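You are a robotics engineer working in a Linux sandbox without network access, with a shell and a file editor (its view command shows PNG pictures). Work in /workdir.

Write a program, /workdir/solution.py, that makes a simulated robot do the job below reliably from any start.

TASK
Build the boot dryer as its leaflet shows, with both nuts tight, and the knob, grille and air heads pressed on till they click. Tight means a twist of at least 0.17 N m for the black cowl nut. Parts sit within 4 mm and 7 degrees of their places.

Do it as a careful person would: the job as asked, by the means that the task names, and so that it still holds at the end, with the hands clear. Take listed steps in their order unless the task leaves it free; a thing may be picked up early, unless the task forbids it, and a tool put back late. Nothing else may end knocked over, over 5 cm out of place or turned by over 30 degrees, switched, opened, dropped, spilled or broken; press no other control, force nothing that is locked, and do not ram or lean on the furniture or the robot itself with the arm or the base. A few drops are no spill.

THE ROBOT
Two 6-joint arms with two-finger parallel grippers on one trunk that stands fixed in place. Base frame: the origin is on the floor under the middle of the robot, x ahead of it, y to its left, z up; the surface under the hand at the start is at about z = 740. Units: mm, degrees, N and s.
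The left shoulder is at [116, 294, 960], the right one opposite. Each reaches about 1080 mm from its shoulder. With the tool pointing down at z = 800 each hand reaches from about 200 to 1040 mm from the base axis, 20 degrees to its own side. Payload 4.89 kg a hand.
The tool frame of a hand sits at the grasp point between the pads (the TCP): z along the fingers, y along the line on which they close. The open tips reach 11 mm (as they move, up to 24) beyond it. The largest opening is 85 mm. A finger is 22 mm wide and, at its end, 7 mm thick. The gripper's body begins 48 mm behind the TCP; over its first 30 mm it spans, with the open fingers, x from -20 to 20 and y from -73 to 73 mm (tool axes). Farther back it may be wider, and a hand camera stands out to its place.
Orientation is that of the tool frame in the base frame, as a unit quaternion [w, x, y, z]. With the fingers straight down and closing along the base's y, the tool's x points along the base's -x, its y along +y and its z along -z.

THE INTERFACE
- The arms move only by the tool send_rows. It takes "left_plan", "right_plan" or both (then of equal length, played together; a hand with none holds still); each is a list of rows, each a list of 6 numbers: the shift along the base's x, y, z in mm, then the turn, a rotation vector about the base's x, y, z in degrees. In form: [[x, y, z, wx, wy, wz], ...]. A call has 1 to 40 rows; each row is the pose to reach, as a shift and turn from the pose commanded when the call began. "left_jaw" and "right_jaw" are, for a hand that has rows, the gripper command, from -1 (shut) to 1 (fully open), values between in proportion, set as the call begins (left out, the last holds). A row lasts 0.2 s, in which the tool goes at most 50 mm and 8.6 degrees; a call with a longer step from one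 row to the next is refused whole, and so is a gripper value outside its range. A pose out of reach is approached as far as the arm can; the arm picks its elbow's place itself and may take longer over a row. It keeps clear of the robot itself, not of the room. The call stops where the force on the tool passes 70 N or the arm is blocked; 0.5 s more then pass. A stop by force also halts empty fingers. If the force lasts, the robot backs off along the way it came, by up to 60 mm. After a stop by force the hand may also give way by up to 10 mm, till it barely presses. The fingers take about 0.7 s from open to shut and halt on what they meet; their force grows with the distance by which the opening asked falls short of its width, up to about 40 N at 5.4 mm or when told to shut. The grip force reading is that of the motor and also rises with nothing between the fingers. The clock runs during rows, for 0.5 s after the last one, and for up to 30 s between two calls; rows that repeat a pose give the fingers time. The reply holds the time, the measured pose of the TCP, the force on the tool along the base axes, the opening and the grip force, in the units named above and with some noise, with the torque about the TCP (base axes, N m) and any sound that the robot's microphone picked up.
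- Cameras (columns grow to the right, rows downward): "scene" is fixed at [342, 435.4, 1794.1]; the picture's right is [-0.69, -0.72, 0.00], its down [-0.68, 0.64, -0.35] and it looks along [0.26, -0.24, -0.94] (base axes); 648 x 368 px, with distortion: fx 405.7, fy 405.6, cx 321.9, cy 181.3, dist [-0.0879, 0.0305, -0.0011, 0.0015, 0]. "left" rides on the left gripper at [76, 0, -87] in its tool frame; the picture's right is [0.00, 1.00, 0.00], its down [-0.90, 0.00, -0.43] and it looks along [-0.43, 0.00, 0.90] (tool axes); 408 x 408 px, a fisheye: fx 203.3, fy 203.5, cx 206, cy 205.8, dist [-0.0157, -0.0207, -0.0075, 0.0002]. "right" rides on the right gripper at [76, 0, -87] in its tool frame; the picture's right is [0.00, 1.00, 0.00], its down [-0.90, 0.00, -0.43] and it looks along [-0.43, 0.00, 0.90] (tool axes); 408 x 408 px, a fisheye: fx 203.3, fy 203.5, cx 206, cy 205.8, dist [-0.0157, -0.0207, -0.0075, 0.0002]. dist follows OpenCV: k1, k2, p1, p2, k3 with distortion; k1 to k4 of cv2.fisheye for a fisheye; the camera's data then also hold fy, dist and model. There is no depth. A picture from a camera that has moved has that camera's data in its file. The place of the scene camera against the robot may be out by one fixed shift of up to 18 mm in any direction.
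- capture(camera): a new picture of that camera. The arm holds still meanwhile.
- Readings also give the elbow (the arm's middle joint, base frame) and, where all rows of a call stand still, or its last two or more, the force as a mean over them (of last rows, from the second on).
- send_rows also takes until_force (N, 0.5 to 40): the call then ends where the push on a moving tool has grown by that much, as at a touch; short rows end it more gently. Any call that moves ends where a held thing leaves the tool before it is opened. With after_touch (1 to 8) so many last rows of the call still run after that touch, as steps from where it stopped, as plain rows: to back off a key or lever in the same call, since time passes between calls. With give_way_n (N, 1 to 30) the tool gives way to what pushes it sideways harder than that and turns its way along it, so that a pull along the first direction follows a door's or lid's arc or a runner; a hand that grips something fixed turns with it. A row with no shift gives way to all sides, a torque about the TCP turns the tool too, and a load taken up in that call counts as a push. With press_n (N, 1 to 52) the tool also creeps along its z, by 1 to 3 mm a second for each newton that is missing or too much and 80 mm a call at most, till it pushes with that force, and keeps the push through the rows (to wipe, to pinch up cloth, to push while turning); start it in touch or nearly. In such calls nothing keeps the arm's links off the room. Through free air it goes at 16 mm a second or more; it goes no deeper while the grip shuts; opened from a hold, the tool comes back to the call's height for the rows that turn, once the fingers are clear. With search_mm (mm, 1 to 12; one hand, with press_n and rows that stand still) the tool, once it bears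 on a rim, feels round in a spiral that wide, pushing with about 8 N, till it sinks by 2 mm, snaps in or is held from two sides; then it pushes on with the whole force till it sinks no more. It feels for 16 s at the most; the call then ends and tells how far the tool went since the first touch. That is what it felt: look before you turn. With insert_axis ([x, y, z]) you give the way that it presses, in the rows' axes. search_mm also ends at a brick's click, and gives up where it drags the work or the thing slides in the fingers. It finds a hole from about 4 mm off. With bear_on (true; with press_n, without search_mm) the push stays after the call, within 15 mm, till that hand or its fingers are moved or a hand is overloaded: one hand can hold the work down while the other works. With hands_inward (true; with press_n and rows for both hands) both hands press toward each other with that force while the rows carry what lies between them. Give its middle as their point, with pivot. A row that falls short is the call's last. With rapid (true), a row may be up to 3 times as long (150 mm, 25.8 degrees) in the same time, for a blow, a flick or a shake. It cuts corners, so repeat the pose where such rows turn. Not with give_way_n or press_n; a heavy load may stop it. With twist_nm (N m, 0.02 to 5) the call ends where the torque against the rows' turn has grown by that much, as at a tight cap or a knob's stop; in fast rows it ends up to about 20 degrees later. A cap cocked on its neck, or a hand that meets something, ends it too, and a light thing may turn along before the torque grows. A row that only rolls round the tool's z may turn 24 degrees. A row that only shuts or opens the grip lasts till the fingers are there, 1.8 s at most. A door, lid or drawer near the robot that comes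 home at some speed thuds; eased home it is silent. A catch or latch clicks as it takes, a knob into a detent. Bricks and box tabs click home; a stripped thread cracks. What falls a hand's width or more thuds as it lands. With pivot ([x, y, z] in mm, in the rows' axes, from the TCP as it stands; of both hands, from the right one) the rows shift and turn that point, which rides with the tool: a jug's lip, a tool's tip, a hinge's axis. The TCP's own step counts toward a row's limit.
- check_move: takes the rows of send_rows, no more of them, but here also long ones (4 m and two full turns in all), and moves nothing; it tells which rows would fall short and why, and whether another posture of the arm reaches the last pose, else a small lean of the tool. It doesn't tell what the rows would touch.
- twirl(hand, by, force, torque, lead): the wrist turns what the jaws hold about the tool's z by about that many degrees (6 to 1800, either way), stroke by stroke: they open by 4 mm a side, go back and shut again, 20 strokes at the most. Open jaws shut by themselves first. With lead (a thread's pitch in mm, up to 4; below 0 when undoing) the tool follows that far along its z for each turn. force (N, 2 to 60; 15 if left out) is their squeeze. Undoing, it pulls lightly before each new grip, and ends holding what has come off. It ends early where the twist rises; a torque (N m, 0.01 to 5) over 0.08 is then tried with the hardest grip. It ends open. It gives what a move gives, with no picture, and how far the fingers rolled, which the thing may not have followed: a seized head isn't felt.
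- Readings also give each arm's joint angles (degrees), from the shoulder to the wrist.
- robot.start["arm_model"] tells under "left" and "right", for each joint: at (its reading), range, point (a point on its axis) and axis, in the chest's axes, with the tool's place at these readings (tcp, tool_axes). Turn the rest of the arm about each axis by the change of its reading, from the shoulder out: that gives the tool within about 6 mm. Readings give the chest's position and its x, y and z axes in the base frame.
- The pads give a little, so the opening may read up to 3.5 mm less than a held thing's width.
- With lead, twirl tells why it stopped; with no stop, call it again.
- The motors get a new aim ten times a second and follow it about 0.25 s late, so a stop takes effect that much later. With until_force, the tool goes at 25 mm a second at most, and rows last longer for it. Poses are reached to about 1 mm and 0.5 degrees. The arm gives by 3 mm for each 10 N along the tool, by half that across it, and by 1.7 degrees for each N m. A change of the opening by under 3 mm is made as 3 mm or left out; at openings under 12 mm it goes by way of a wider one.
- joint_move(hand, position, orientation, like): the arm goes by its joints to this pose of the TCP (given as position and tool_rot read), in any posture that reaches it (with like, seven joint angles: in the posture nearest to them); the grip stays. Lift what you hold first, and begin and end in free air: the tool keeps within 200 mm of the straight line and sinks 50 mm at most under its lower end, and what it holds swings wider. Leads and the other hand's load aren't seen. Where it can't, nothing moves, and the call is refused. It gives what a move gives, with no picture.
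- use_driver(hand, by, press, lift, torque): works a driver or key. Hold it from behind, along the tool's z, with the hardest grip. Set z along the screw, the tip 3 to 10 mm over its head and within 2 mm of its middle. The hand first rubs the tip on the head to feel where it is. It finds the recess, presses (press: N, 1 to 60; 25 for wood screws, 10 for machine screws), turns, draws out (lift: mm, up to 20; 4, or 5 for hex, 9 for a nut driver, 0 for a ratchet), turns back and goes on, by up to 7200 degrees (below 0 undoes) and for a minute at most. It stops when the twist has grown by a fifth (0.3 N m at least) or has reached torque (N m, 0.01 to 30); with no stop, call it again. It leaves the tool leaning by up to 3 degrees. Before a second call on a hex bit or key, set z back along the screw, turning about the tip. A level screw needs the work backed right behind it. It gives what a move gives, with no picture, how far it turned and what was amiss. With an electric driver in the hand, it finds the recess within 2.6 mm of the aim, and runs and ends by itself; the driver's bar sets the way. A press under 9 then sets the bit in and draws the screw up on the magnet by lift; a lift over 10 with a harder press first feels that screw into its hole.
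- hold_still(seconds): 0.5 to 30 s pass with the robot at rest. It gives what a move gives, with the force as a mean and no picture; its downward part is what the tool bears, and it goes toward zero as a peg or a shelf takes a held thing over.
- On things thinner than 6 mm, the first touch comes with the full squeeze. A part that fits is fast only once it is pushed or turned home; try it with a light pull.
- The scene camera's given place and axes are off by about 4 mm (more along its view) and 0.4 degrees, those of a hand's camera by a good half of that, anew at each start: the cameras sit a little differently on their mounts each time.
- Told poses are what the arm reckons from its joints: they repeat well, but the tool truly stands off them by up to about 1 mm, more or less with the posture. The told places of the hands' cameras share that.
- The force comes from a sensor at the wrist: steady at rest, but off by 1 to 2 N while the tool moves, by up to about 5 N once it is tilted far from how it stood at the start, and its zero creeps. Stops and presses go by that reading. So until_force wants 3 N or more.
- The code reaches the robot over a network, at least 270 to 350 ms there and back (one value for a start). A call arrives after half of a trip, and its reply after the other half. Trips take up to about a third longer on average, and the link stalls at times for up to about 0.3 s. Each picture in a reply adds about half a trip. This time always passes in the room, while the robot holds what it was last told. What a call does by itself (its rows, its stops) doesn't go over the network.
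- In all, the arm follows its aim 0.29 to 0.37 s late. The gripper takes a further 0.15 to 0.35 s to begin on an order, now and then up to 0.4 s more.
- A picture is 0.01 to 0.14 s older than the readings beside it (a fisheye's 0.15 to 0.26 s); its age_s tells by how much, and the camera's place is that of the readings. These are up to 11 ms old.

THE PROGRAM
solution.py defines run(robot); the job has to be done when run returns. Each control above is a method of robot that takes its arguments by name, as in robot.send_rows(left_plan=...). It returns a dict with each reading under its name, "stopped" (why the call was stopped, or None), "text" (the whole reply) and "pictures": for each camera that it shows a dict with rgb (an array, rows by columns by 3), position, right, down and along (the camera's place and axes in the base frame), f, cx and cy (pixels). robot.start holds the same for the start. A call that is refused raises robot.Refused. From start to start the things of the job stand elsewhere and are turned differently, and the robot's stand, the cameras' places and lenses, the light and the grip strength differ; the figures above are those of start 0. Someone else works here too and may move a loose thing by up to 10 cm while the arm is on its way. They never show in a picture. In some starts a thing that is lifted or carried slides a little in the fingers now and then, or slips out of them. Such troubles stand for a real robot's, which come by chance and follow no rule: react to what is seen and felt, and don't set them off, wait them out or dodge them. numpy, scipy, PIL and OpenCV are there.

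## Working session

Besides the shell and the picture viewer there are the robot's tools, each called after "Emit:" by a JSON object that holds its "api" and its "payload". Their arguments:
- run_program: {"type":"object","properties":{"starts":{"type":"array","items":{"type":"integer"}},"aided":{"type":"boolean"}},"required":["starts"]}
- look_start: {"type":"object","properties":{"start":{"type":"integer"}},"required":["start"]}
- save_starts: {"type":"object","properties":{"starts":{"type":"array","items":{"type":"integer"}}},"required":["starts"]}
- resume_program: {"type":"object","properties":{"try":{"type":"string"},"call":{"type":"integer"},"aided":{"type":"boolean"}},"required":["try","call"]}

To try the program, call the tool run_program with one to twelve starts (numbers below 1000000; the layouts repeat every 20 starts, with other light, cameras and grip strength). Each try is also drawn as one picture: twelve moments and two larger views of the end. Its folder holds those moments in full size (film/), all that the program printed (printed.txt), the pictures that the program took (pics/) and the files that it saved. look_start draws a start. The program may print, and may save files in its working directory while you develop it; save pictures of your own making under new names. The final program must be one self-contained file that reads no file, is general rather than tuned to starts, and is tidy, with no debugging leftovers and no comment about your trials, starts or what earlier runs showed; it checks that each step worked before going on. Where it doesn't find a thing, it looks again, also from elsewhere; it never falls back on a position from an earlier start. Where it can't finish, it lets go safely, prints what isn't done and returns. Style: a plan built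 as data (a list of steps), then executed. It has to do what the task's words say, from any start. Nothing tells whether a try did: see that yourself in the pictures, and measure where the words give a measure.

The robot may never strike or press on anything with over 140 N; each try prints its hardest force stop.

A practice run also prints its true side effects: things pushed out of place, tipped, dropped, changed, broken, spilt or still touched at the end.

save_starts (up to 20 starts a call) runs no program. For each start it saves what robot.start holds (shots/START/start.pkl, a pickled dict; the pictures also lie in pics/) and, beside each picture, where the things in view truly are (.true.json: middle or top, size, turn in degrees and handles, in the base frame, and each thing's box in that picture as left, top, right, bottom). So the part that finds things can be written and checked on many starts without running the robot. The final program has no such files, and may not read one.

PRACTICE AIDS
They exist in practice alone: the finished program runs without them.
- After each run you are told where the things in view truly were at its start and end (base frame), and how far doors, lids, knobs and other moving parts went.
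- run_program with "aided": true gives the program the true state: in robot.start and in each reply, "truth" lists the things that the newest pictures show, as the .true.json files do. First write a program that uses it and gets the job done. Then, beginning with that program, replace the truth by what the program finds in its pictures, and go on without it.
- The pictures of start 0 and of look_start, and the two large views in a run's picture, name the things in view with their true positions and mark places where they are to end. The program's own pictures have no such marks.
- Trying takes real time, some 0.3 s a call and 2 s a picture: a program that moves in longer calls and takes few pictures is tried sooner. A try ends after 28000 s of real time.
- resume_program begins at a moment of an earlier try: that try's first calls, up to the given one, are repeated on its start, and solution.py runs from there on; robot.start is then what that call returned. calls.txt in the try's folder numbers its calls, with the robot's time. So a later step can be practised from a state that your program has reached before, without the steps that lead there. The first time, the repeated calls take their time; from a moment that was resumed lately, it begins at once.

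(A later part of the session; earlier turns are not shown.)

```bash
cd /workdir && cat src/30_view.py src/40_fit.py
```

```text
# ------------------------------------------------------------------ pictures

GAMMA = 2.2


class View:
    """One picture of a hand camera, scaled so that the table is white (1, 1, 1)."""

    def __init__(self, picture, arm):
        self.arm, self.gap = arm, arm.gap
        self.tool = tool_frame(arm.pose)
        u, _, vt = np.linalg.svd(np.array([picture[k] for k in ("right", "down", "along")], float).T)
        self.told = Frame(np.array(picture["position"], float), u @ vt)
        self.focus = np.array([picture["f"], picture["fy"]], float)
        self.middle = np.array([picture["cx"], picture["cy"]], float)
        self.dist = np.array(picture["dist"], float)
        self.blinds = hand_solids(self.tool, arm.gap)
        rgb = np.asarray(picture["rgb"], np.float32)
        self.size = np.array(rgb.shape[1::-1])
        least = rgb.min(2)
        low, high = np.percentile(least[least > 8], (75, 95))
        self.rgb = rgb / np.median(rgb[(least >= low) & (least <= high)], 0)
        self.maps = {}

    def camera(self, mount=None):
        mount = self.arm.mount if mount is None else mount
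        return self.told @ Frame(mount[:3], rot(mount[3:]))

    @property
    def eye(self):
        return self.told.out(self.arm.mount[:3])

    def project(self, points, mount=None):
        q = self.camera(mount).into(points)
        r = np.hypot(q[..., 0], q[..., 1]) + 1e-9
        angle = np.minimum(np.arctan2(r, q[..., 2]), 1.3)
        a2, k = angle * angle, self.dist
        bent = angle * (1 + a2 * (k[0] + a2 * (k[1] + a2 * (k[2] + a2 * k[3]))))
        return q[..., :2] * (bent / r)[..., None] * self.focus + self.middle

    def shows(self, points, pixels, blinds=()):
        """Which points are in the picture and hidden neither by the hand nor by the given solids."""
        seen = np.linalg.norm(pixels - self.middle, axis=-1) < self.size.max() / 2 - 9
        eye = self.eye
        rays = unit(points - eye)
        for solid in (*self.blinds, *blinds):
            way = solid.middle - eye
            tangent = way @ way - solid.size ** 2
            doubt = seen & (rays @ way > (math.sqrt(tangent) if tangent > 0 else -np.inf))
            if doubt.any():
                seen[doubt] = ~solid.hides(eye, points[doubt])
        return seen

    def map(self, name):
        if name not in self.maps:
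            self.maps[name] = np.ascontiguousarray(MAPS[name](self), np.float32)
        return self.maps[name]

    def sample(self, name, pixels):
        image = self.map(name)
        flat = pixels.reshape(-1, 2).astype(np.float32)
        rows = np.pad(flat, ((0, 1024 - len(flat) % 1024), (0, 0))).reshape(-1, 1024, 2)
        values = cv2.remap(image, rows, None, cv2.INTER_LINEAR, borderMode=cv2.BORDER_REPLICATE)
        return values.reshape(-1, *image.shape[2:])[:len(flat)].reshape(pixels.shape[:-1] + image.shape[2:])


def blur(image, sigma):
    return cv2.GaussianBlur(image, (0, 0), sigma)


def ramp(x, zero, one):
    return np.clip((x - zero) / (one - zero), 0, 1)


def tinted(view, hue, spread):
    hsv = view.map("hsv")
    return (ramp(np.abs(wrap(hsv[..., 0] - hue)), spread + 6, spread)
            * ramp(hsv[..., 1], 0.2, 0.36) * ramp(hsv[..., 2], 0.1, 0.18))


def slotted(view):
    slots = cv2.morphologyEx(view.map("light"), cv2.MORPH_BLACKHAT, np.ones((5, 5), np.uint8))
    return ramp(blur(slots, 1.5), 0.012, 0.045) * ramp(view.map("hsv")[..., 1], 0.3, 0.2)


MAPS = {
    "smooth": lambda v: blur(v.rgb ** GAMMA, 0.6) ** (1 / GAMMA),
    "light": lambda v: v.map("smooth").mean(2),
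    "hsv": lambda v: cv2.cvtColor(v.map("smooth"), cv2.COLOR_RGB2HSV),
    "dark": lambda v: ramp(v.map("light"), 0.68, 0.42),
    "black": lambda v: v.map("dark") * ramp(np.ptp(v.map("smooth"), axis=2), 0.16, 0.08),
    "red": lambda v: tinted(v, 0, 9),
    "orange": lambda v: tinted(v, 23, 10),
    "green": lambda v: tinted(v, 128, 25),
    "blue": lambda v: tinted(v, 215, 15),
    "slotted": slotted,
    "marked": lambda v: np.maximum(v.map("dark"), ramp(v.map("hsv")[..., 1], 0.15, 0.3)),
}


def mosaic(views, name, xs, ys, z, unseen=0.0, blinds=()):
    """The mean of a map over all views, on a level grid."""
    points = np.stack(np.meshgrid(xs, ys, [z], indexing="ij"), -1)[:, :, 0]
    total, weight = np.full(points.shape[:2], 1e-3 * unseen), np.full(points.shape[:2], 1e-3)
    for view in views:
        pixels = view.project(points)
        w = view.shows(points, pixels, blinds) * (300 / np.linalg.norm(points - view.eye, axis=-1)) ** 2
        total += w * view.sample(name, pixels)
        weight += w
    return total / weight


def find_pattern(views, dark, light, xs, ys, yaws):
    """Where on the table a pattern of dark and light points fits best: its frame and contrast."""
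    cell = xs[1] - xs[0]
    points = np.r_[dark, light]
    weights = np.r_[np.full(len(dark), 1 / len(dark)), np.full(len(light), -1 / len(light))]
    rim = int(np.hypot(points[:, 0], points[:, 1]).max() / cell) + 2
    wide = [a[0] + cell * np.arange(-rim, len(a) + rim) for a in (xs, ys)]
    layers = {z: mosaic(views, "dark", *wide, TABLE + z, 0.5) for z in set(points[:, 2])}
    best = (None, -1.0)
    for yaw in yaws:
        score = np.zeros((len(xs), len(ys)))
        cells = np.round((points @ spin(yaw).T)[:, :2] / cell).astype(int) + rim
        for (i, j), z, weight in zip(cells, points[:, 2], weights):
            score += weight * layers[z][i:i + len(xs), j:j + len(ys)]
        i, j = np.unravel_index(score.argmax(), score.shape)
        if score[i, j] > best[1]:
            best = (standing(xs[i], ys[j], TABLE, yaw), score[i, j])
    return best


def grid(xs, ys, z):
    return np.array([(x, y, z) for x in xs for y in ys], float)


def border(x, y, z, count):
    xs, ys = np.linspace(-x, x, count), np.linspace(-y, y, 2 * count)
    return np.r_[grid((-x, x), ys, z), grid(xs, (-y, y), z)]


# ------------------------------------------------------------------ fitting shapes to pictures

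LIGHT, RED, GREEN, BLUE = np.array([[1, 1, 1], [3, -3, 0], [-3, 3, 0], [-3, 0, 3]]) / 3
SHADE, ORANGE, EITHER = -LIGHT, -BLUE, LIGHT.copy()
MOUNT_SLACK = np.array([3, 3, 3, 0.3, 0.3, 0.3])


@dataclass
class Line:
    """The outline of a convex set of points: an edge with more of a tone inside, or a stripe of that tone."""
    points: np.ndarray
    tone: np.ndarray
    look: str = None
    faces: object = None
    stripe: bool = False
    unless: tuple = ()
    weight: float = 1.0

    def trace(self, view, frame, blinds):
        """The visible samples of the line: in the thing's frame, in the picture, and their outward normals."""
        eye = frame.into(view.eye)
        rays = self.points - eye
        q = rays @ rot(lean_to(unit(rays.mean(0))))
        flat = view.focus[0] * q[:, :2] / np.maximum(q[:, 2:], 1)
        loop = cv2.convexHull(flat.astype(np.float32), returnPoints=False).ravel()
        loop = np.r_[loop, loop[0]]
        run = np.r_[0, np.cumsum(np.linalg.norm(np.diff(flat[loop], axis=0), axis=1))]
        at = np.linspace(0, run[-1], int(np.clip(run[-1] / 2.5, 12, 120)), endpoint=False)
        at = (at + np.array([[0], [-1], [1]])) % run[-1]
        points = np.stack([np.interp(at, run, c) for c in self.points[loop].T], -1)
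        pixels = view.project(frame.out(points))
        normals = unit(pixels[2] - pixels[1])[:, ::-1] * (1, -1)
        points, pixels = points[0], pixels[0]
        seen = view.shows(frame.out(points), pixels, blinds)
        if self.faces is not None:
            seen &= (self.faces(points) * unit(eye - points)).sum(1) > 0.15
        for solid in self.unless:
            seen &= ~solid.hides(eye, 2 * points - eye)
        return points[seen], pixels[seen], normals[seen], seen.mean()

    def search(self, view, pixels, normals, reach):
        """How far out along each normal the line shows best, and how strongly."""
        steps = np.arange(-reach - 3, reach + 3.1, 0.5)
        colours = view.sample("smooth", pixels[:, None] + steps[:, None] * normals[:, None])
        tones = colours @ self.tone
        if self.stripe:
            answer = tones[:, 4:-4] - (tones[:, :-8] + tones[:, 8:]) / 2
        else:
            answer = tones[:, 2:-6] - tones[:, 6:-2]
        if self.tone is EITHER:
            answer = np.abs(answer)
        peaks = answer[:, 2:-2] * ((answer[:, 2:-2] >= answer[:, 1:-3]) & (answer[:, 2:-2] >= answer[:, 3:-1]))
        best = (peaks * (1 - 0.4 * (steps[6:-6] / reach) ** 2)).argmax(1)
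        rows, near = np.arange(len(pixels))[:, None], best[:, None] + np.arange(13)
        if self.stripe:
            profile = tones[rows, near][:, 3:-3]
            profile = profile - profile.min(1, keepdims=True)
        else:
            light = colours[rows, near] ** GAMMA
            profile = ((light[:, 2:-4] - light[:, 4:-2]) * (light[:, 3] - light[:, 9])[:, None]).sum(2)
        crest = np.maximum(profile - 0.6 * profile.max(1, keepdims=True), 0) + 1e-12
        return (crest * steps[near[:, 3:-3]]).sum(1) / crest.sum(1), np.maximum(peaks[rows[:, 0], best], 0)


def upward(points):
    return UP


def downward(points):
    return -UP


def sideways(points):
    return unit(points * (1, 1, 0))


def ring(radius, z, at=(0, 0)):
    angles = np.linspace(0, 2 * np.pi, 48, endpoint=False)
    return np.c_[at[0] + radius * np.cos(angles), at[1] + radius * np.sin(angles), np.full(48, z)]


def lathe(*profile):
    return np.concatenate([ring(*p) for p in profile])


def sightings(views, lines, frame, reach, blinds):
    """For each view and line: the samples, where the picture shows them, their normals and their weights."""
    for view in views:
        for line in lines:
            points, pixels, normals, _ = line.trace(view, frame, blinds)
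            if len(points):
                offsets, strength = line.search(view, pixels, normals, reach)
                weights = line.weight * ramp(strength, 0.015, 0.08)
                yield view, points, pixels + offsets[:, None] * normals, normals, weights


def fit(views, lines, frame, slack, reaches=(5, 3, 2, 1.5), blinds=(), pivot=None, learner=None):
    """Shifts and turns a thing by about the slack, in the pivot's axes, till its lines meet the pictures.

    The mount of the learner's camera is fitted along with it.
    """
    pivot = pivot or Frame(frame.origin)
    start, mount = pivot.inverse() @ frame, learner.mount if learner else np.zeros(6)
    slack = np.r_[slack, MOUNT_SLACK * bool(learner)]
    free = np.flatnonzero(slack)
    state = np.r_[np.zeros(6), mount]

    def moved(x):
        return pivot @ Frame(x[:3], rot(x[3:6])) @ start

    def misses(x, seen):
        return np.concatenate([((view.project(moved(x).out(points), x[6:] if view.arm is learner else None)
                                 - found) * normals).sum(1) for view, points, found, normals, _ in seen])

    for reach in reaches:
        seen = list(sightings(views, lines, moved(state), reach, blinds))
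        if not seen:
            break
        miss, weights = misses(state, seen), np.concatenate([s[4] for s in seen])
        rates = np.stack([misses(state + 0.1 * np.eye(12)[k], seen) - miss for k in free], 1) / 0.1
        pull, step = slack[free] ** -2.0, np.zeros(len(free))
        for scale in reach * np.array([2, 1, 0.5, 0.3, 0.2, 0.2]):
            w = weights / (1 + ((miss + rates @ step) / scale) ** 2)
            step = -np.linalg.solve(rates.T * w @ rates + np.diag(pull), rates.T @ (w * miss) + pull * state[free])
        state[free] += step
        if learner:
            learner.mount = state[6:].copy()
    return moved(state)


def match(views, lines, frame, blinds=(), reach=1.5):
    """How well the pictures bear out a thing in this frame, from 0 to 1, and how much of it they show."""
    good = shown = 1e-6
    for view in views:
        nearness = min(1, 300 / np.linalg.norm(frame.origin - view.eye)) ** 2
        for line in lines:
            _, pixels, normals, share = line.trace(view, frame, blinds)
            if len(pixels):
                offsets, strength = line.search(view, pixels, normals, reach + 1)
                marks = ramp(strength, 0.015, 0.06) * ramp(np.abs(offsets), 1.2 * reach, 0.5 * reach)
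                if line.look:
                    marks *= view.sample(line.look, pixels - 2.5 * normals)
                good += nearness * share * line.weight * marks.mean()
                shown += nearness * share * line.weight
    return good / (shown + 0.02), shown / sum(line.weight for line in lines)
```

```bash
cd /workdir && cat src/50_things.py
```

```text
# ------------------------------------------------------------------ the dryer

DECK = 55.0
SOCKETS = [(44.8, y) for y in (-110.8, -36.9, 36.9, 110.8)]
SHAFT, SPINDLE = (-39.8, -111.8), (-39.9, 35.2)
STUDS = [(-39.9, -29.8), (-39.9, 100.2)]
HERE = Frame(np.zeros(3))

BASE_LINES = [
    Line(np.concatenate([ring(3, 52.5, p) for p in grid((-76.6, 76.6), (-141.5, 141.5), 0)]), SHADE,
         unless=tuple(post(HERE, 22, DECK, 84, p) for p in SOCKETS)),
    Line(ring(8.9, 57.7, SHAFT), LIGHT), Line(ring(5.9, 57.7, SPINDLE), LIGHT),
    *(Line(ring(16, 82.3, p), SHADE, weight=0.4) for p in SOCKETS)]


def block(x, y, bottom, top):
    return np.r_[grid((-x, x), (-y, y), bottom), grid((-x, x), (-y, y), top)]


@dataclass(eq=False)
class Kind:
    """A kind of part. Its frame stands in the middle of its foot; tips is where the finger tips go."""
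    name: str
    count: int
    radius: float
    height: float
    tips: float
    look: str
    patch: float
    lines: list
    arms: float = 0.0
    lines_on_base: list = None
    lines_in_hand: list = None

    @property
    def opening(self):
        return 2 * self.radius + 12

    @property
    def tries(self):
        """Shifts and turns from which to start a fit, round the place where the part's look shows."""
        if self.arms:
            return [(0, 0, yaw) for yaw in range(0, 180, 12)]
        return grid(range(-12, 13, 6), range(-12, 13, 6), 0) if self.look == "slotted" else [(0, 0, 0)]


def tube(name, height):
    return Kind(name, 2, 15, height, height - 28, "black", 11,
                [Line(ring(11.9, height), SHADE, "black", upward),
                 Line(ring(15, height - 21.7), ORANGE, None, sideways, True),
                 Line(lathe((14.9, 0), (14.9, height - 2), (13.3, height)), EITHER, weight=0.4)])


KNOB = Kind("heat knob", 1, 14, 18, 5, "red", 13,
            [Line(lathe((12.6, 0), (13.9, 1.5), (13.9, 16.5), (13.2, 18)), RED, "red")])
WHEEL = Kind("fan wheel", 1, 19, 14, 3, "slotted", 17,
             [Line(ring(3.3, 14), SHADE, None, upward), Line(ring(7.2, 14), LIGHT, None, upward),
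              Line(ring(18.7, 0), EITHER, None, sideways)])
COWL = Kind("fan cowl", 1, 29, 34, 13, "blue", 28,
            [Line(lathe((24.7, 0), (28.9, 21), (28.9, 24.8), (24.9, 34)), BLUE, "blue",
                  unless=(Solid(HERE, (-79, -12, 0), (79, 12, 7)),)),
             Line(block(77.7, 10.7, 0, 6.5), BLUE, "blue", unless=(post(HERE, 30, 0, 34),)),
             Line(ring(21.1, 34), SHADE, None, upward, weight=0.3)], arms=78)
NUT_OUTLINE = Line(lathe((6, 0), (12.3, 5.2), (12.3, 14)), EITHER, "black")
NUT = Kind("cowl nut", 2, 12.5, 14, 3, "black", 11, [Line(ring(3.2, 14), SHADE, "black", upward), NUT_OUTLINE],
           lines_on_base=[Line(ring(10.8, 14), LIGHT, None, sideways, weight=3), NUT_OUTLINE],
           lines_in_hand=[Line(ring(3.2, 14), EITHER, None, upward), NUT_OUTLINE])
FILTER = Kind("dust filter", 1, 20.5, 16, 8, "green", 19, [Line(lathe((20.2, 0), (20.2, 16)), GREEN, "green")])
GRILLE = Kind("fan grille", 1, 29, 18, 5, "slotted", 24,
              [*(Line(ring(r, 18), SHADE, None, upward, True, weight=w) for r, w in ((7.7, 0.4), (13.6, 0.7), (20.1, 1.5))),
               Line(lathe((28.7, 0), (28.7, 18)), EITHER, weight=0.4)])
CARTRIDGE = Kind("cedar cartridge", 4, 10, 42, 32, "orange", 9,
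                 [Line(lathe((9.6, 0), (10, 1.5), (10, 40.5), (9.3, 42)), ORANGE, "orange")])
SHORT_TUBE, LONG_TUBE = tube("short air tube", 90), tube("long air tube", 140)
HEAD = Kind("air head", 4, 19.5, 44, 8, "orange", 17,
            [Line(lathe((19.1, 0), (19.4, 4), (19.4, 29), (17.6, 36.5), (12.6, 42), (5.2, 43.8)), ORANGE, "orange")])
KINDS = [LONG_TUBE, SHORT_TUBE, HEAD, CARTRIDGE, COWL, FILTER, KNOB, WHEEL, GRILLE, NUT]

SHEET = Frame(np.zeros(3), rot([0, -58, 0]))
LEAFLET_DARK = SHEET.out(np.r_[grid((28, 50), np.linspace(-180, -72, 6), 0), grid((40,), (10, 25, 40), 0)])
LEAFLET_LIGHT = SHEET.out(np.r_[grid((10,), np.linspace(-180, -72, 4), 0), grid((28, 50, 75), (-197, -50, -25, 80), 0)])
LEAFLET_LINES = [Line(SHEET.out(grid((19, 87), (-188, -64), 0)), SHADE)]


@dataclass(eq=False)
class Part:
    """A part, where it is, and the step that put it on, if any has."""
    kind: Kind
    frame: Frame
    step: "Step" = None

    @property
    def middle(self):
        return self.frame.out([0, 0, self.kind.height / 2])

    @property
    def axis(self):
        return self.frame.axes[:, 2]

    def width(self, across):
        """The opening at which fingers that close along this line meet the part."""
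        return self.kind.height if abs(self.axis @ across) > 0.7 else 2 * self.kind.radius

    def hindmost(self, way):
        """How far back the part reaches against a direction."""
        along = abs(self.axis @ way)
        return self.middle @ way - along * self.kind.height / 2 - math.sqrt(max(0, 1 - along ** 2)) * self.kind.radius

    def solids(self):
        kind = self.kind
        bar = [Solid(self.frame, (-kind.arms, -11, 0), (kind.arms, 11, 6.5))] if kind.arms else []
        return [post(self.frame, kind.radius, 0, kind.height), *bar]

    def balls(self):
        kind = self.kind
        points = lathe(*((kind.radius, z) for z in np.linspace(0, kind.height, 4)))[::4]
        if kind.arms:
            points = np.r_[points, grid(np.linspace(-kind.arms, kind.arms, 11), (-11, 11), 0)]
        return placed(self.frame, np.c_[points, np.zeros(len(points))])


def resting(part, place, slope):
    """The part turned as little as brings its axis to this slope, and laid with its middle over a place."""
    axes = place.axes.T @ part.frame.axes
    lean = lean_to(axes[:, 2])
    axes = rot(slope * unit(lean) - lean) @ axes
    frame = Frame(-axes[:, 2] * part.kind.height / 2, axes)
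    frame.origin[2] -= Part(part.kind, frame).hindmost(UP)
    return Part(part.kind, place @ frame)


@dataclass(eq=False)
class Step:
    """A part and its place on the base: the height of its foot when home, and how it is fastened.

    The part meets its place at the depth above that height, and a light push leaves it short of it.
    """
    kind: Kind
    at: tuple
    height: float
    depth: float
    short: float = 0.0
    fasten: str = ""

    @property
    def lean(self):
        """How far the hand may lean while it puts the part on."""
        return 30 if self.kind.height > 30 else 22.5 if self.kind is NUT else 15
```

```bash
cd /workdir && cat src/60_bench.py
```

```text
# ------------------------------------------------------------------ what is known of the table

CELL = 4.0


def disc(radius):
    n = int(radius + 1)
    weights = np.clip(radius + 0.5 - np.hypot(*np.mgrid[-n:n + 1, -n:n + 1]), 0, 1)
    return weights / weights.sum()


def blobs(layer, radius, count):
    """The cells round which a layer is high within this radius and low beyond it, the clearest first."""
    inner, outer = (cv2.filter2D(layer, -1, disc(r), borderType=cv2.BORDER_REPLICATE) for r in (radius, radius + 4))
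    share = (radius / (radius + 4)) ** 2
    score = inner - 0.7 * (outer - share * inner) / (1 - share)
    cells = np.argwhere((score == ndimage.maximum_filter(score, 5)) & (score > 0.2))
    return cells[np.argsort(-score[tuple(cells.T)])][:count]


def nearest(views, point, blinds, count=5):
    """The closest views that show this point."""
    point = point[None]
    showing = [v for v in views if v.shows(point, v.project(point), blinds)[0]]
    return sorted(showing, key=lambda v: math.dist(v.eye, point[0]))[:count]


def find_base(views, around, span):
    dark = np.r_[border(70, 135, DECK, 6), grid((-20, 20), np.linspace(-100, 100, 6), DECK)]
    xs, ys = (c + np.arange(-span, span, CELL) for c in around[:2])
    frame, contrast = find_pattern(views, dark, border(92, 157, DECK, 8), xs, ys, range(-45, 46, 3))
    return frame if contrast > 0.4 else None


class Bench:
    """The table with its edges and walls, the things that stay where they are, and the kit's parts."""

    def __init__(self, base):
        self.base = base
        self.xs = self.ys = self.front = None
        self.walls, self.leaflet, self.clutter, self.parts, self.held = [], [], [], [], []

    def base_solids(self):
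        return [Solid(self.base, (-80, -145, 0), (80, 145, DECK)),
                *(post(self.base, 20.5, DECK, 83, p) for p in SOCKETS),
                *(post(self.base, 2.8, DECK, 77, p) for p in (SHAFT, SPINDLE, *STUDS))]

    def blinds(self, *but):
        return self.base_solids() + self.leaflet + [s for p in self.parts if p not in but for s in p.solids()]

    def solids(self, *but):
        return self.blinds(*but) + self.clutter

    def loose(self, kind=None):
        return [p for p in self.parts if not p.step and kind in (None, p.kind)]

    def missing(self, kind):
        return kind.count - sum(p.kind is kind for p in self.parts + self.held)

    def seat(self, step):
        return self.base @ standing(*step.at, step.height, 90)

    def fitted(self, step):
        return next((p for p in self.parts if p.step is step), None)

    def fitted_near(self, step, distance):
        place = self.seat(step).origin[:2]
        return [p for p in self.parts if p.step and math.dist(p.frame.origin[:2], place) < distance]

    def follow_base(self, views, blinds):
        """Fits the base anew, with all that sits on it; tells whether the views bear it out."""
        base = fit(views, BASE_LINES, self.base, (1, 1, 0, 0, 0, 0.3), (3, 2, 1.5), blinds)
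        if match(views, BASE_LINES[:1], base, blinds)[0] < 0.5:
            base = find_base(views, self.base.origin, 130) or self.base
            base = fit(views, BASE_LINES[:1], base, (20, 20, 0, 0, 0, 5), (10, 6, 4))
            base = fit(views, BASE_LINES, base, (20, 20, 0, 0, 0, 5))
            if match(views, BASE_LINES[:1], base)[0] < 0.6:
                return False
        for part in self.parts:
            if part.step:
                part.frame = base @ self.base.inverse() @ part.frame
        self.base = base
        return True

    def measure_base(self, views, learner):
        """Places the base exactly, and with it the learner's camera on its mount."""
        base = find_base(views, self.base.origin, 60) or self.base
        base = fit(views, BASE_LINES[:1], base, (20, 20, 0, 0, 0, 5), (10, 6, 4))
        self.base = fit(views, BASE_LINES, base, (20, 20, 1, 0, 0, 5), (4, 3, 2, 1.5, 1.5), learner=learner)
        if match(views, BASE_LINES[:1], self.base)[0] < 0.5:
            raise Trouble("the base is not seen clearly")

    def measure_room(self, views):
        """Finds the leaflet, the table's front edge and the walls at its back and left."""
        x, y = self.base.origin[:2]
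        frame, contrast = find_pattern(views, LEAFLET_DARK.round(), LEAFLET_LIGHT.round(), x + np.arange(90, 400, CELL),
                                       y + np.arange(-300, 300, CELL), range(-30, 31, 2))
        if contrast < 0.55:
            raise Trouble("the leaflet is not seen clearly")
        frame = fit(views, LEAFLET_LINES, frame, (20, 20, 0, 0, 0, 5), blinds=self.base_solids())
        self.leaflet = [Solid(frame @ SHEET, (-3, -214, -170), (325, 214, 2))]
        xs, ys = x + np.arange(-500, 560, CELL), y + np.arange(-540, 640, CELL)
        light = mosaic(views, "light", xs, ys, TABLE, blinds=self.blinds())
        light = np.ma.masked_less(light, 0.05)
        along = np.ma.median(light[:, ys < y + 380], 1).filled(1)
        across = np.ma.median(light[np.abs(xs - x) < 240], 0).filled(1)
        front = xs[np.argmax(np.gradient(along) * (xs < x - 100))]
        back = xs[np.argmax((ndimage.grey_closing(along, 15) - along) * (np.abs(xs - frame.origin[0] - 260) < 70))] - 10
        left = ys[np.argmax((ndimage.grey_closing(across, 9) - across) * (ys > y + 200))]
        self.xs, self.ys, self.front = xs[(xs > front - 24) & (xs < back)], ys[ys < left], front
        self.walls = [Solid(HERE, (back, -2000, 0), (3000, 2000, 3000)), Solid(HERE, (-1000, left, 0), (3000, 3000, 3000)),
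                      Solid(HERE, (x + 100, -2000, 0), (3000, ys[0], TABLE + 290))]

    def measure_clutter(self, views):
        """Marks whatever else lies on the table as low obstacles."""
        blinds = self.blinds()
        marked = mosaic(views, "marked", self.xs, self.ys, TABLE + 12, blinds=blinds) > 0.6
        points = np.stack(np.meshgrid(self.xs, self.ys, [TABLE + 12], indexing="ij"), -1)[:, :, 0]
        for solid in blinds + self.walls:
            marked &= solid.distance(points) > 22
        marked[self.xs < self.front + 8] = False
        labels, _ = ndimage.label(ndimage.binary_opening(marked, np.ones((3, 3))))
        self.clutter = [Solid(HERE, (self.xs[i.start] - 6, self.ys[j.start] - 6, TABLE),
                              (self.xs[i.stop - 1] + 6, self.ys[j.stop - 1] + 6, TABLE + 32))
                        for i, j in ndimage.find_objects(labels)]

    def measure(self, part, views, reaches=(3, 2, 1.5)):
        """Fits a part as it rests: its new frame, how well that matches, and how much of it is shown."""
        kind, blinds = part.kind, self.blinds(part)
        views = nearest(views, part.middle, ())
        slack = (8, 8, 0, 0, 0, 8 * bool(kind.arms or abs(part.axis[2]) < 0.99))
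        frame = fit(views, kind.lines, part.frame, slack, reaches, blinds, Frame(part.middle))
        return (frame, *match(views, kind.lines, frame, blinds))

    def overlaps(self, part):
        points = placed(part.frame, np.array(chain((0, 0, 3), (0, 0, part.kind.height - 3), 0, 4)))
        return clearance(points, self.blinds()) < min(3, part.kind.radius / 2)

    def find(self, kind, views):
        """Looks for the missing parts of a kind, standing on the table."""
        blinds = self.blinds()
        layer = mosaic(views, kind.look, self.xs, self.ys, TABLE + kind.height - 3 * (kind in (HEAD, WHEEL)), blinds=blinds)
        doubtful = []
        for i, j in blobs(layer, kind.patch / CELL, self.missing(kind) + 8):
            frames = [standing(self.xs[i] + dx, self.ys[j] + dy, TABLE, yaw) for dx, dy, yaw in kind.tries]
            close = nearest(views, frames[0].out([0, 0, kind.height + 2]), blinds)
            frames = heapq.nlargest(3, frames, key=lambda f: match(close[:2], kind.lines, f, blinds, 2.5)[0])
            frame, score, shown = max((self.measure(Part(kind, f), close) for f in frames), key=lambda m: m[1])
            part = Part(kind, frame)
            if score > 0.8 and shown > 0.15 and not self.overlaps(part):
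                self.parts.append(part)
            elif score > 0.55 and shown > 0.15:
                doubtful.append((score, part))
            if not self.missing(kind):
                return
        for _, part in sorted(doubtful, key=lambda d: -d[0]):
            if self.missing(kind) and not self.overlaps(part):
                self.parts.append(part)

    def update(self, views):
        """Follows the loose parts that the views show, forgets those that are gone and looks for the missing."""
        for part in self.loose():
            frame, score, shown = self.measure(part, views)
            if shown > 0.3 and score < 0.35:
                self.parts.remove(part)
            elif shown > 0.3 and score > 0.55:
                part.frame = frame
        for kind in KINDS:
            if self.missing(kind):
                self.find(kind, views)
        return not any(self.missing(kind) for kind in KINDS)

    def room(self, arm, poses, gap, margin, but=(), hold=None):
        """By how much the arm, with what it holds, clears the walls and, beyond a margin, all things in these poses."""
        hand = hand_balls(round(gap))
        if hold:
            hand = np.r_[hand, hold.balls()]
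        balls, angles = [], None
        for p in poses:
            angles = arm.solve(p, angles)
            if angles is None:
                return -1e3
            balls += [placed(tool_frame(p), hand), arm.link_balls(angles) + (0, 0, 0, 6)]
        balls = np.concatenate(balls)
        if (balls[:, 2] - balls[:, 3]).min() < TABLE + 1:
            return -1e3
        return min(clearance(balls, self.solids(*but)) - margin, clearance(balls, self.walls))
```

```bash
cd /workdir && cat src/70_planner.py
```

```text
# ------------------------------------------------------------------ choosing grasps, places and ways

AMPLE = 7.0
YAWS = np.arange(-255, 256, 15)
TILTS = np.arange(-60, 61, 7.5)
ROLLS = (0, -10, 10, -20, 20)
HANDY, STEEPEST = 45, 62
PLAY = 12.0


def ranked(options, room):
    """Yields those of the (cost, pose) options that have room: the cheapest and roomiest first."""
    queue = sorted((cost, n, False, p) for n, (cost, p) in enumerate(options))
    while queue:
        cost, n, checked, p = heapq.heappop(queue)
        if checked:
            yield p
        elif (spare := room(p)) > 0:
            heapq.heappush(queue, (cost + max(0, AMPLE - spare), n, True, p))


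def exists(poses):
    return next(poses, None) is not None


def slant(part, p):
    """How far the hand in this pose would lean if the part in it were upright."""
    return angle_between(part.axis, -attitude(p)[:, 2])


def opening(part, p):
    return min(85, part.width(attitude(p)[:, 1]) + PLAY)


def grasp_pose(part, along, yaw, tilt, roll=0):
    """The pose in which the pads meet the part's axis, with the finger tips short of any side it may rest on."""
    tool = attitude(pose((0, 0, 0), yaw, tilt)) @ rot([roll, 0, 0])
    width = part.width(tool[:, 1])
    reach = tip_reach(width)
    position = part.frame.out([0, 0, along]) - (reach - 8) * tool[:, 2]
    behind = unit(-tool[:, 2] * (1, 1, 0))
    for way in (UP, behind) if tilt and part.frame.tilt > 45 else (UP,):
        margin = max(2.5, along - 8) if way @ part.axis > 0.7 and not roll else 2.5
        x, y, z = way @ tool
        tips = position @ way - 11 * abs(x) - (width + PLAY + 14) / 2 * abs(y) + reach * z
        position = position + way * max(0, part.hindmost(way) + margin - tips)
    return pose_of(position, tool, yaw)


def grips(part, lean):
    """Ways to take hold of a part: a cost, and the arguments of grasp_pose."""
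    kind, slope = part.kind, part.frame.tilt
    usual = kind.tips + 8
    if 45 < slope < 135:
        heading = math.degrees(math.atan2(part.axis[1], part.axis[0]))
        holds = [(0, usual, 0)]
        if lean > HANDY:
            holds += [(3, along, 0) for along in np.arange(min(14, kind.height / 2), usual - 8, 16)]
            holds += [(8, kind.height / 2, 90)] * (kind.height < 70)
        for cost, along, across in holds:
            for yaw in heading + across + np.arange(-360, 361, 180):
                yield from ((cost + 0.05 * abs(tilt), along, yaw, tilt) for tilt in TILTS)
    else:
        along = usual if slope < 90 else kind.height - usual
        for yaw in YAWS + part.frame.yaw * bool(kind.arms):
            askew = abs(wrap(yaw - part.frame.yaw, 180)) * bool(kind.arms)
            for tilt in TILTS:
                for roll in ROLLS if lean > HANDY and abs(tilt) < 20 else (0,):
                    yield 1.5 * abs(roll) + 0.05 * askew, along, yaw, tilt, roll


def grasps(bench, arm, part, lean, but=()):
    """The poses in which to take a part, such that the hand leans no more than this when it is upright."""
    options = []
    for cost, *grip in grips(part, lean):
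        p = grasp_pose(part, *grip)
        if abs(p[3]) < 270 and slant(part, p) <= lean + 1:
            options.append((cost + 0.25 * slant(part, p) + 0.003 * abs(p[3] - arm.pose[3]), p))
    return ranked(options, lambda p: bench.room(arm, [p, raised(p, 90)], opening(part, p), 0.5, (part, *but)) - 2)


def clamped(part, tool, gap):
    """A part in the frame of the tool that grips it: midway between the pads and square to them."""
    held = Part(part.kind, tool.inverse() @ part.frame)
    if abs(held.axis[1]) > 0.7:
        pinch, axis = held.middle, held.axis * (0, 1, 0)
    else:
        pinch, axis = held.frame.out(held.frame.into([0, 0, tip_reach(gap) - 8]) * UP), held.axis * (1, 0, 1)
    turn = rot(np.degrees(np.cross(held.axis, unit(axis))))
    return Part(part.kind, Frame(pinch * (1, 0, 1), turn) @ Frame(held.frame.origin - pinch, held.frame.axes))


def holding(load, frame, yaw_near):
    """The hand's pose that brings the part it holds into this frame."""
    tool = frame @ load.frame.inverse()
    return pose_of(tool.origin, tool.axes, yaw_near)


def laying(load, p, place, slope=0):
    """The pose near p in which the hand lays its part on a place, with the part's axis at this slope."""
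    frame = resting(Part(load.kind, tool_frame(p) @ load.frame), place, slope).frame
    return holding(load, frame, p[3])


def seating(load, p, seat):
    """The pose near p in which the hand holds its part on a seat; one with arms goes lengthwise."""
    if not load.kind.arms:
        return laying(load, p, seat)
    yaw = (seat.inverse() @ tool_frame(p) @ load.frame).yaw
    return holding(load, seat @ standing(0, 0, 0, 180 * round(yaw / 180)), p[3])


def roomy(bench, arm, poses, but=()):
    """Those of the poses in which the hand can open and draw back, the best first."""
    return ranked([(0.003 * abs(p[3] - arm.pose[3]), p) for p in poses],
                  lambda p: bench.room(arm, [p, raised(p, 80)], min(85, arm.gap + PLAY), 0.5, but) - 2)


def seatings(bench, arm, step):
    yaws = range(-270, 271, 90) if step.kind.arms else YAWS
    poses = [seating(arm.load, pose((0, 0, 0), yaw), bench.seat(step)) for yaw in yaws]
    return roomy(bench, arm, poses, bench.fitted_near(step, 70))


def free_places(bench, arm, radius):
    """Places on the table within easy reach and this far from all else, the freest first."""
    points = grid(bench.xs[::8], bench.ys[::8], TABLE + 10)
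    away, out = (np.linalg.norm(points[:, :2] - c[:2], axis=1) for c in (bench.base.origin, arm.pivots[0]))
    free = np.min([s.distance(points) for s in bench.solids()]
                  + [points[:, 0] - bench.front, bench.ys[-1] - 100 - points[:, 1]], 0)
    free[(away > 400) | (out < 320) | (out > 860)] = 0
    order = np.argsort(0.02 * away - np.minimum(free, radius + 70))[:30]
    return [standing(*points[n, :2]) for n in order if free[n] > radius + 10]


def parkings(bench, arm):
    """Poses in which to leave the held part on the table: as upright as may be, and handy to take again."""
    load, kind = arm.load, arm.load.kind
    for slope in (0, 90, 180):
        if abs(180 - load.frame.tilt - slope) < STEEPEST:
            for place in free_places(bench, arm, max(kind.radius, kind.arms, kind.height / 2 * (slope == 90))):
                for p in roomy(bench, arm, [laying(load, pose((0, 0, 0), yaw), place, slope) for yaw in YAWS[::2]]):
                    if exists(grasps(bench, arm, Part(kind, tool_frame(p) @ load.frame), max(0, slope - HANDY))):
                        yield p
                        break


def ascent(arm, p, z, hub):
    """The way from a pose up to a height; where the arm cannot go straight up, it draws in toward the hub."""
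    top = at_height(p, z)
    if arm.solve(top) is not None:
        return [top]
    way = []
    for tries in (between(top, p, 15, 1), between(top, np.r_[hub, p[3:]], 30, 1)):
        way += islice((q for q in tries if arm.solve(q) is not None), 1)
    return way or [top]


def routes(bench, arm, goal, gap, lowest):
    """Ways up and across to above a pose, the lowest first."""
    lowest = max(arm.pose[2], lowest)
    for z in np.arange(lowest, max(lowest + 1, TABLE + 480), 20):
        hub = bench.base.out((-40, 0, z - TABLE))
        up, down = ascent(arm, arm.pose, z, hub), ascent(arm, goal, z, hub)[::-1]
        a, b = up[-1], down[0]
        for middle in ([], [np.r_[a[:3], b[3:]]], [np.r_[b[:3], a[3:]]], [np.r_[hub, a[3:]], np.r_[hub, b[3:]]]):
            way = up + middle + down
            poses = way[:1] + [p for u, v in zip(way, way[1:]) for p in between(u, v, 25, 12)]
            if bench.room(arm, poses, gap, 17, hold=arm.load) > -2:
                yield way
```

```bash
cd /workdir && cat src/80_builder.py src/90_plan.py
```

```text
# ------------------------------------------------------------------ doing the job

PARKED = pose((380, -600, 1080))
HOVER = 50.0
TIGHT = 0.17
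OVER_BASE = [(0, -60, 210, -90, 0), (10, 0, 200, 0, 0), (0, 60, 210, 90, 0)]
OVER_TABLE = [(-70, 220, 270, 0, 0), (80, 220, 270, 0, -20), (80, 0, 270, 0, -20), (80, -180, 270, 0, -20),
              (-70, -200, 270, 0, 0), (-70, 0, 270, 0, 0)]


def station(base, x, y, z, yaw, tilt):
    """A pose to look from, given from the middle of the base's foot."""
    return pose(base.origin + (x, y, z), yaw, tilt)


class Builder:
    """Carries out steps with the left arm, while the right one keeps out of the way."""

    def __init__(self, robot):
        self.robot = robot
        self.arm, self.other = Arm(robot, "left"), Arm(robot, "right")
        self.bench = None
        self.lost = 0

    # -- looking

    def survey(self):
        arm = self.arm
        views = [View(self.robot.start["pictures"][a.side], a) for a in (arm, self.other)]
        self.other.move(PARKED)
        base = find_base(views, (600, 150), 400)
        if base is None:
            raise Trouble("the base is not in sight")
        views = []
        for p in (station(base, *s) for s in OVER_TABLE + OVER_BASE):
            if arm.solve(p) is not None and arm.reaches(p) and arm.move(p, settle=2):
                views.append(arm.look())
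        bench = Bench(base)
        bench.measure_base(views, arm)
        bench.measure_room(views)
        bench.update(views)
        bench.measure_clutter(views)
        self.bench = bench

    def search(self):
        """Looks over the table from one place after another, till no part is missing."""
        arm, bench, views = self.arm, self.bench, []
        stations = [station(bench.base, *s) for s in OVER_TABLE + OVER_BASE]
        for p in sorted(stations, key=lambda p: math.dist(p[:2], arm.pose[:2])):
            with suppress(Trouble):
                views.append(self.look_from((raised(p, z) for z in (0, 50, 100)), 85))
                if bench.update(views):
                    break
        self.lost = sum(map(bench.missing, KINDS))

    def look_from(self, poses, gap):
        arm = self.arm
        arm.go(self.travel((p for p in poses if self.bench.room(arm, [p], gap, 12) > 0), gap), settle=2)
        return arm.look()

    def refresh(self, view):
        """Follows the loose parts in a view; tells whether the hand could stay where it is."""
        self.bench.update([view])
        missing = sum(map(self.bench.missing, KINDS))
        self.lost = min(self.lost, missing)
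        if missing > self.lost:
            self.search()
            return False
        return True

    def measure_load(self, view):
        """Finds how the part lies between the fingers, where it may have slid or turned."""
        arm, kind = self.arm, self.arm.load.kind
        lines, known = kind.lines_in_hand or kind.lines, arm.carried().frame
        pads = Frame(view.tool.out([0, 0, tip_reach(arm.gap) - 8]), view.tool.axes)
        slides = [((0, 0, 0), (0, 0, 0)), ((0, 0, 6), (0, 0, 0)), ((0, 0, 0), (0, 6, 0)), ((0, 0, 0), (0, -6, 0))]
        slides += [((0, 0, 0), (0, 0, turn)) for turn in (-10, -5, 5, 10) if kind.arms]
        best = 0.45
        for n, (shift, turn) in enumerate(slides):
            frame = pads @ Frame(np.array(shift, float), rot(turn)) @ pads.inverse() @ known
            frame = fit([view], lines, frame, (1, 0.3, 2, 0.3, 2, 3 * bool(kind.arms)), (5, 3, 2, 1.5), pivot=pads)
            score = match([view], lines, frame)[0] - 0.08 * bool(n)
            if score > best:
                best, arm.load.frame = score, view.tool.inverse() @ frame

    def locate(self, step, view):
        """The place of a step's part, as this very view shows it."""
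        bench = self.bench
        held = self.arm.carried().solids() if self.arm.load else []
        before = bench.seat(step)
        if not bench.follow_base([view], held + [s for p in bench.parts for s in p.solids()]):
            raise Trouble("the base is not seen where it was")
        seat = bench.seat(step)
        if math.dist(seat.origin, before.origin) > 12:
            raise Trouble("the base has been moved")
        for tube in bench.fitted_near(step, 20):
            if tube.kind in (SHORT_TUBE, LONG_TUBE) and step.kind is HEAD:
                rise = step.height - tube.step.height
                frame = fit([view], tube.kind.lines, seat @ standing(0, 0, -rise), (0.2, 0.2, 0, 1, 1, 0),
                            blinds=held + bench.blinds(*bench.fitted_near(step, 20)))
                return frame @ standing(0, 0, rise)
        return seat

    # -- moving and handling

    def travel(self, goals, gap=None, above=0.0):
        """Goes over the first of the goals that there is a way to, at least so far above it; returns that goal."""
        arm, bench = self.arm, self.bench
        lowest = 0 if arm.load else max([TABLE] + [50 - p.hindmost(-UP) for p in bench.loose()])
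        for goal in islice(goals, 6):
            for way in islice(routes(bench, arm, goal, max(gap or 0, arm.gap), max(lowest, goal[2] + above)), 2):
                if arm.reaches(*way, goal):
                    if gap and way[0][2] > arm.pose[2] + 5:
                        arm.go(way.pop(0))
                    arm.go(*way, gap=gap, settle=2)
                    return goal
        raise Trouble("there is no free way")

    def pick(self, part, lean):
        """Takes a part up, unless things are found changed on the way to it."""
        arm, bench, kind = self.arm, self.bench, part.kind
        grasp = self.travel(grasps(bench, arm, part, lean), min(85, 2 * kind.radius + PLAY), 110)
        gap = opening(part, grasp)
        for last in (False, True):
            before = Part(kind, part.frame)
            if not self.refresh(arm.look()) or part not in bench.parts:
                return
            tool = part.frame @ before.frame.inverse() @ tool_frame(grasp)
            grasp = pose_of(tool.origin, tool.axes, grasp[3])
            if math.dist(before.middle, part.middle) > 8 or bench.room(arm, [grasp], gap, 0, (part,)) < 0:
                return
            if not last:
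                arm.go(at_height(grasp, arm.pose[2] - 10), raised(grasp, 60), gap=gap, settle=2)
        arm.lower(raised(grasp, 52), grasp, force=5, step=5)
        if arm.pose[2] > grasp[2] + 3:
            raise Trouble(f"the hand met something on its way down to the {kind.name}")
        arm.grip(0)
        if abs(arm.gap - part.width(attitude(grasp)[:, 1])) > 3.5:
            raise Trouble(f"the fingers did not close on the {kind.name}")
        arm.load, arm.grasped = clamped(part, tool_frame(arm.pose), arm.gap), arm.gap
        bench.parts.remove(part)
        bench.held = [arm.load]

    def hover(self, goals, above):
        """Carries the part to above the first goal that can be reached, and looks at it there."""
        arm = self.arm
        goal = self.travel(goals, above=above)
        if arm.pose[2] > goal[2] + above + 5:
            arm.go(raised(goal, above), settle=2)
        view = arm.look()
        self.measure_load(view)
        return view

    def release(self, part):
        """Opens the hand, and notes where the part now is."""
        arm = self.arm
        arm.grip(arm.gap + PLAY)
        arm.load, self.bench.held = None, []
        self.bench.parts.append(part)

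    def put_down(self):
        """Leaves the held part on a free place of the table."""
        arm = self.arm
        self.hover(parkings(self.bench, arm), 30)
        part = arm.carried()
        place, slope = standing(*part.middle[:2]), 90 * round(part.frame.tilt / 90)
        goal = laying(arm.load, arm.pose, place, slope)
        arm.go(raised(goal, 12))
        arm.lower(raised(goal, -5), force=4, step=2)
        self.release(resting(arm.carried(), place, slope))
        arm.go(raised(arm.pose, 70))

    def choose(self, step):
        """The part to take next and the lean allowed: the step's own, or else one that is in its way."""
        arm, bench = self.arm, self.bench
        if not bench.loose(step.kind):
            self.search()
        parts = bench.loose(step.kind)
        if not parts:
            raise Trouble(f"no {step.kind.name} is in sight")
        slants = {p: slant(p, g) for p in parts for g in islice(grasps(bench, arm, p, step.lean), 1)}
        if slants:
            return min(slants, key=slants.get), step.lean
        neighbours = sorted(bench.loose(), key=lambda p: math.dist(p.middle, parts[0].middle))[1:4]
        for part in parts + neighbours:
            for lean in (HANDY, 90 + HANDY, 180):
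                if exists(grasps(bench, arm, part, lean)):
                    return part, lean
        raise Trouble(f"the {step.kind.name} is out of reach")

    def fetch(self, step):
        """Gets the step's part into the hand, held so that it can be put on."""
        arm = self.arm
        for _ in range(14):
            if not arm.load:
                self.pick(*self.choose(step))
            elif (arm.load.kind is step.kind and 180 - arm.load.frame.tilt < step.lean + 5
                  and exists(seatings(self.bench, arm, step))):
                return
            else:
                self.put_down()
        raise Trouble(f"the {step.kind.name} could not be taken")

    # -- assembling

    def insert(self, step):
        """Puts the held part on its place and lets go of it there."""
        arm, bench = self.arm, self.bench
        seat = self.locate(step, self.hover(seatings(bench, arm, step), step.depth + HOVER))
        goal = seating(arm.load, arm.pose, seat)
        on = goal[2] + step.short + max(3, 0.25 * step.depth)
        arm.heard = ""
        arm.go(raised(goal, step.depth + 12))
        arm.go(raised(goal, step.depth + 5), step=3)
        arm.lower(raised(goal, step.depth + 3), raised(goal, step.short - 4), force=6, step=2.5)
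        if arm.pose[2] > on:
            arm.lower(raised(goal, step.short - 5), force=12, step=1.5)
        if arm.pose[2] > on:
            arm.move(arm.pose, press_n=8, search_mm=4, insert_axis=[0, 0, -1])
            arm.check_load()
        if arm.pose[2] > on:
            raise Trouble(f"the {step.kind.name} did not go on")
        if step.fasten == "click":
            arm.lower(raised(goal, -8), force=28, step=1.5)
        self.release(Part(step.kind, bench.seat(step), step))

    def sighting(self, step, view):
        """How well a view bears out the step's part on its place, and how far above it the part stands."""
        bench, lines = self.bench, step.kind.lines_on_base or step.kind.lines
        seat, blinds = self.locate(step, view), bench.blinds(*bench.fitted_near(step, 20))
        frames = [fit([view], lines, seat @ standing(0, 0, z), (0.1, 0.1, 3, 0, 0, 0), blinds=blinds)
                  for z in {0, step.short}]
        return max((match([view], lines, f, blinds)[0], seat.into(f.origin)[2]) for f in frames)

    def inspect(self, step):
        """Looks whether the part sits on its place, if need be from another side too."""
        arm, bench, kind = self.arm, self.bench, step.kind
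        top = bench.seat(step).out([0, 0, kind.height + 65])
        for again in (False, True):
            if again or math.dist(arm.pose[:2], top[:2]) > 30:
                view = self.look_from((pose(top, arm.pose[3] + turn) for turn in (60, -60, 120, -120)), kind.opening)
            else:
                arm.go(at_height(arm.pose, top[2]), gap=kind.opening, settle=2)
                view = arm.look()
            score, height = self.sighting(step, view)
            if score > 0.4 and height < 4.5 + step.short * bool(step.fasten):
                self.refresh(view)
                return
        if "snap" not in arm.heard:
            bench.parts.remove(bench.fitted(step))
            raise Trouble(f"the {kind.name} is not seen on its place")

    def tighten(self, step):
        """Spins the nut down its stud till it withstands more than the twist asked for."""
        arm, bench = self.arm, self.bench
        goal = self.travel(grasps(bench, arm, bench.fitted(step), 0, bench.fitted_near(step, 70)), above=40)
        arm.go(raised(goal, 30), gap=NUT.opening)
        arm.lower(raised(goal, 24), raised(goal, step.short), force=5, step=3)
        for _ in range(6):
            arm.note(self.robot.twirl(hand=arm.side, by=1800, lead=1.0, torque=0.25))
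            if arm.stopped:
                arm.grip(0)
                yaw, held = arm.pose[3], abs(arm.gap - 2 * NUT.radius) < 3.5
                arm.move(*(arm.pose - (0, 0, 0, turn, 0, 0) for turn in range(1, 16)), twist_nm=TIGHT + 0.03)
                tight = held and "torque grew" in str(arm.stopped) and yaw - arm.pose[3] < 10
                arm.grip(NUT.opening)
                if tight:
                    return
                if not held:
                    break
        raise Trouble("the cowl nut did not get tight")

    def press(self, step):
        """Presses on the top of a part with the shut fingers till it clicks, or is felt to be home."""
        arm = self.arm
        top = pose(self.bench.seat(step).out([0, 0, step.kind.height + tip_reach(0)]), arm.pose[3])
        arm.go(raised(top, 20), gap=0)
        for force in (36, 40):
            arm.lower(raised(top, step.short + 4), raised(top, -15), force=force, step=1.5)
            arm.go(raised(top, 12))
            if "snap" in arm.heard:
                return
        arm.lower(raised(top, -6), force=4, step=1)
        if abs(arm.pose[2] - top[2]) > 2:
            raise Trouble(f"the {step.kind.name} did not click")

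    def install(self, step):
        """Takes a step from wherever it stands to its checked end."""
        if not self.bench.fitted(step):
            self.fetch(step)
            self.insert(step)
        self.inspect(step)
        if step.fasten == "screw":
            self.tighten(step)
        if step.fasten == "click" and "snap" not in self.arm.heard:
            self.press(step)

    def recover(self, step, regrasp):
        """Gets the hand into free air after a trouble, and finds out how things stand."""
        arm, bench = self.arm, self.bench
        if arm.load and not arm.holds:
            if arm.load.kind is step.kind and math.dist(arm.carried().frame.origin[:2], bench.seat(step).origin[:2]) < 6:
                bench.parts.append(Part(step.kind, bench.seat(step), step))
            arm.load, bench.held = None, []
        if not arm.load and 5 < arm.gap < 70:
            arm.grip(arm.gap + PLAY)
        arm.move(at_height(arm.pose, max(arm.pose[2], min(arm.pose[2] + 60, TABLE + 320))))
        if arm.load and regrasp:
            self.put_down()
        if not arm.load and not bench.fitted(step):
            self.search()


# ------------------------------------------------------------------ the plan

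PLAN = [
    Step(KNOB, SHAFT, 57, depth=13, short=8, fasten="click"),
    Step(WHEEL, SPINDLE, 57, depth=20),
    Step(COWL, SPINDLE, 55, depth=22),
    *(Step(NUT, stud, 61, depth=16, short=6, fasten="screw") for stud in STUDS),
    Step(FILTER, SPINDLE, 78, depth=11, short=3),
    Step(GRILLE, SPINDLE, 81, depth=8, short=2, fasten="click"),
    *(Step(CARTRIDGE, socket, 55, depth=28) for socket in SOCKETS),
    *(Step(SHORT_TUBE, socket, 61, depth=36) for socket in SOCKETS[:2]),
    *(Step(LONG_TUBE, socket, 61, depth=36) for socket in SOCKETS[2:]),
    *(Step(HEAD, socket, 137, depth=14, short=9, fasten="click") for socket in SOCKETS[:2]),
    *(Step(HEAD, socket, 187, depth=14, short=9, fasten="click") for socket in SOCKETS[2:]),
]


def run(robot):
    builder = Builder(robot)
    builder.survey()
    for step in PLAN:
        for attempt in range(6):
            try:
                if attempt:
                    builder.recover(step, attempt % 2 == 0)
                builder.install(step)
                break
            except Trouble as trouble:
                print("trouble:", trouble)
        else:
            return
    builder.travel([builder.arm.home])
```

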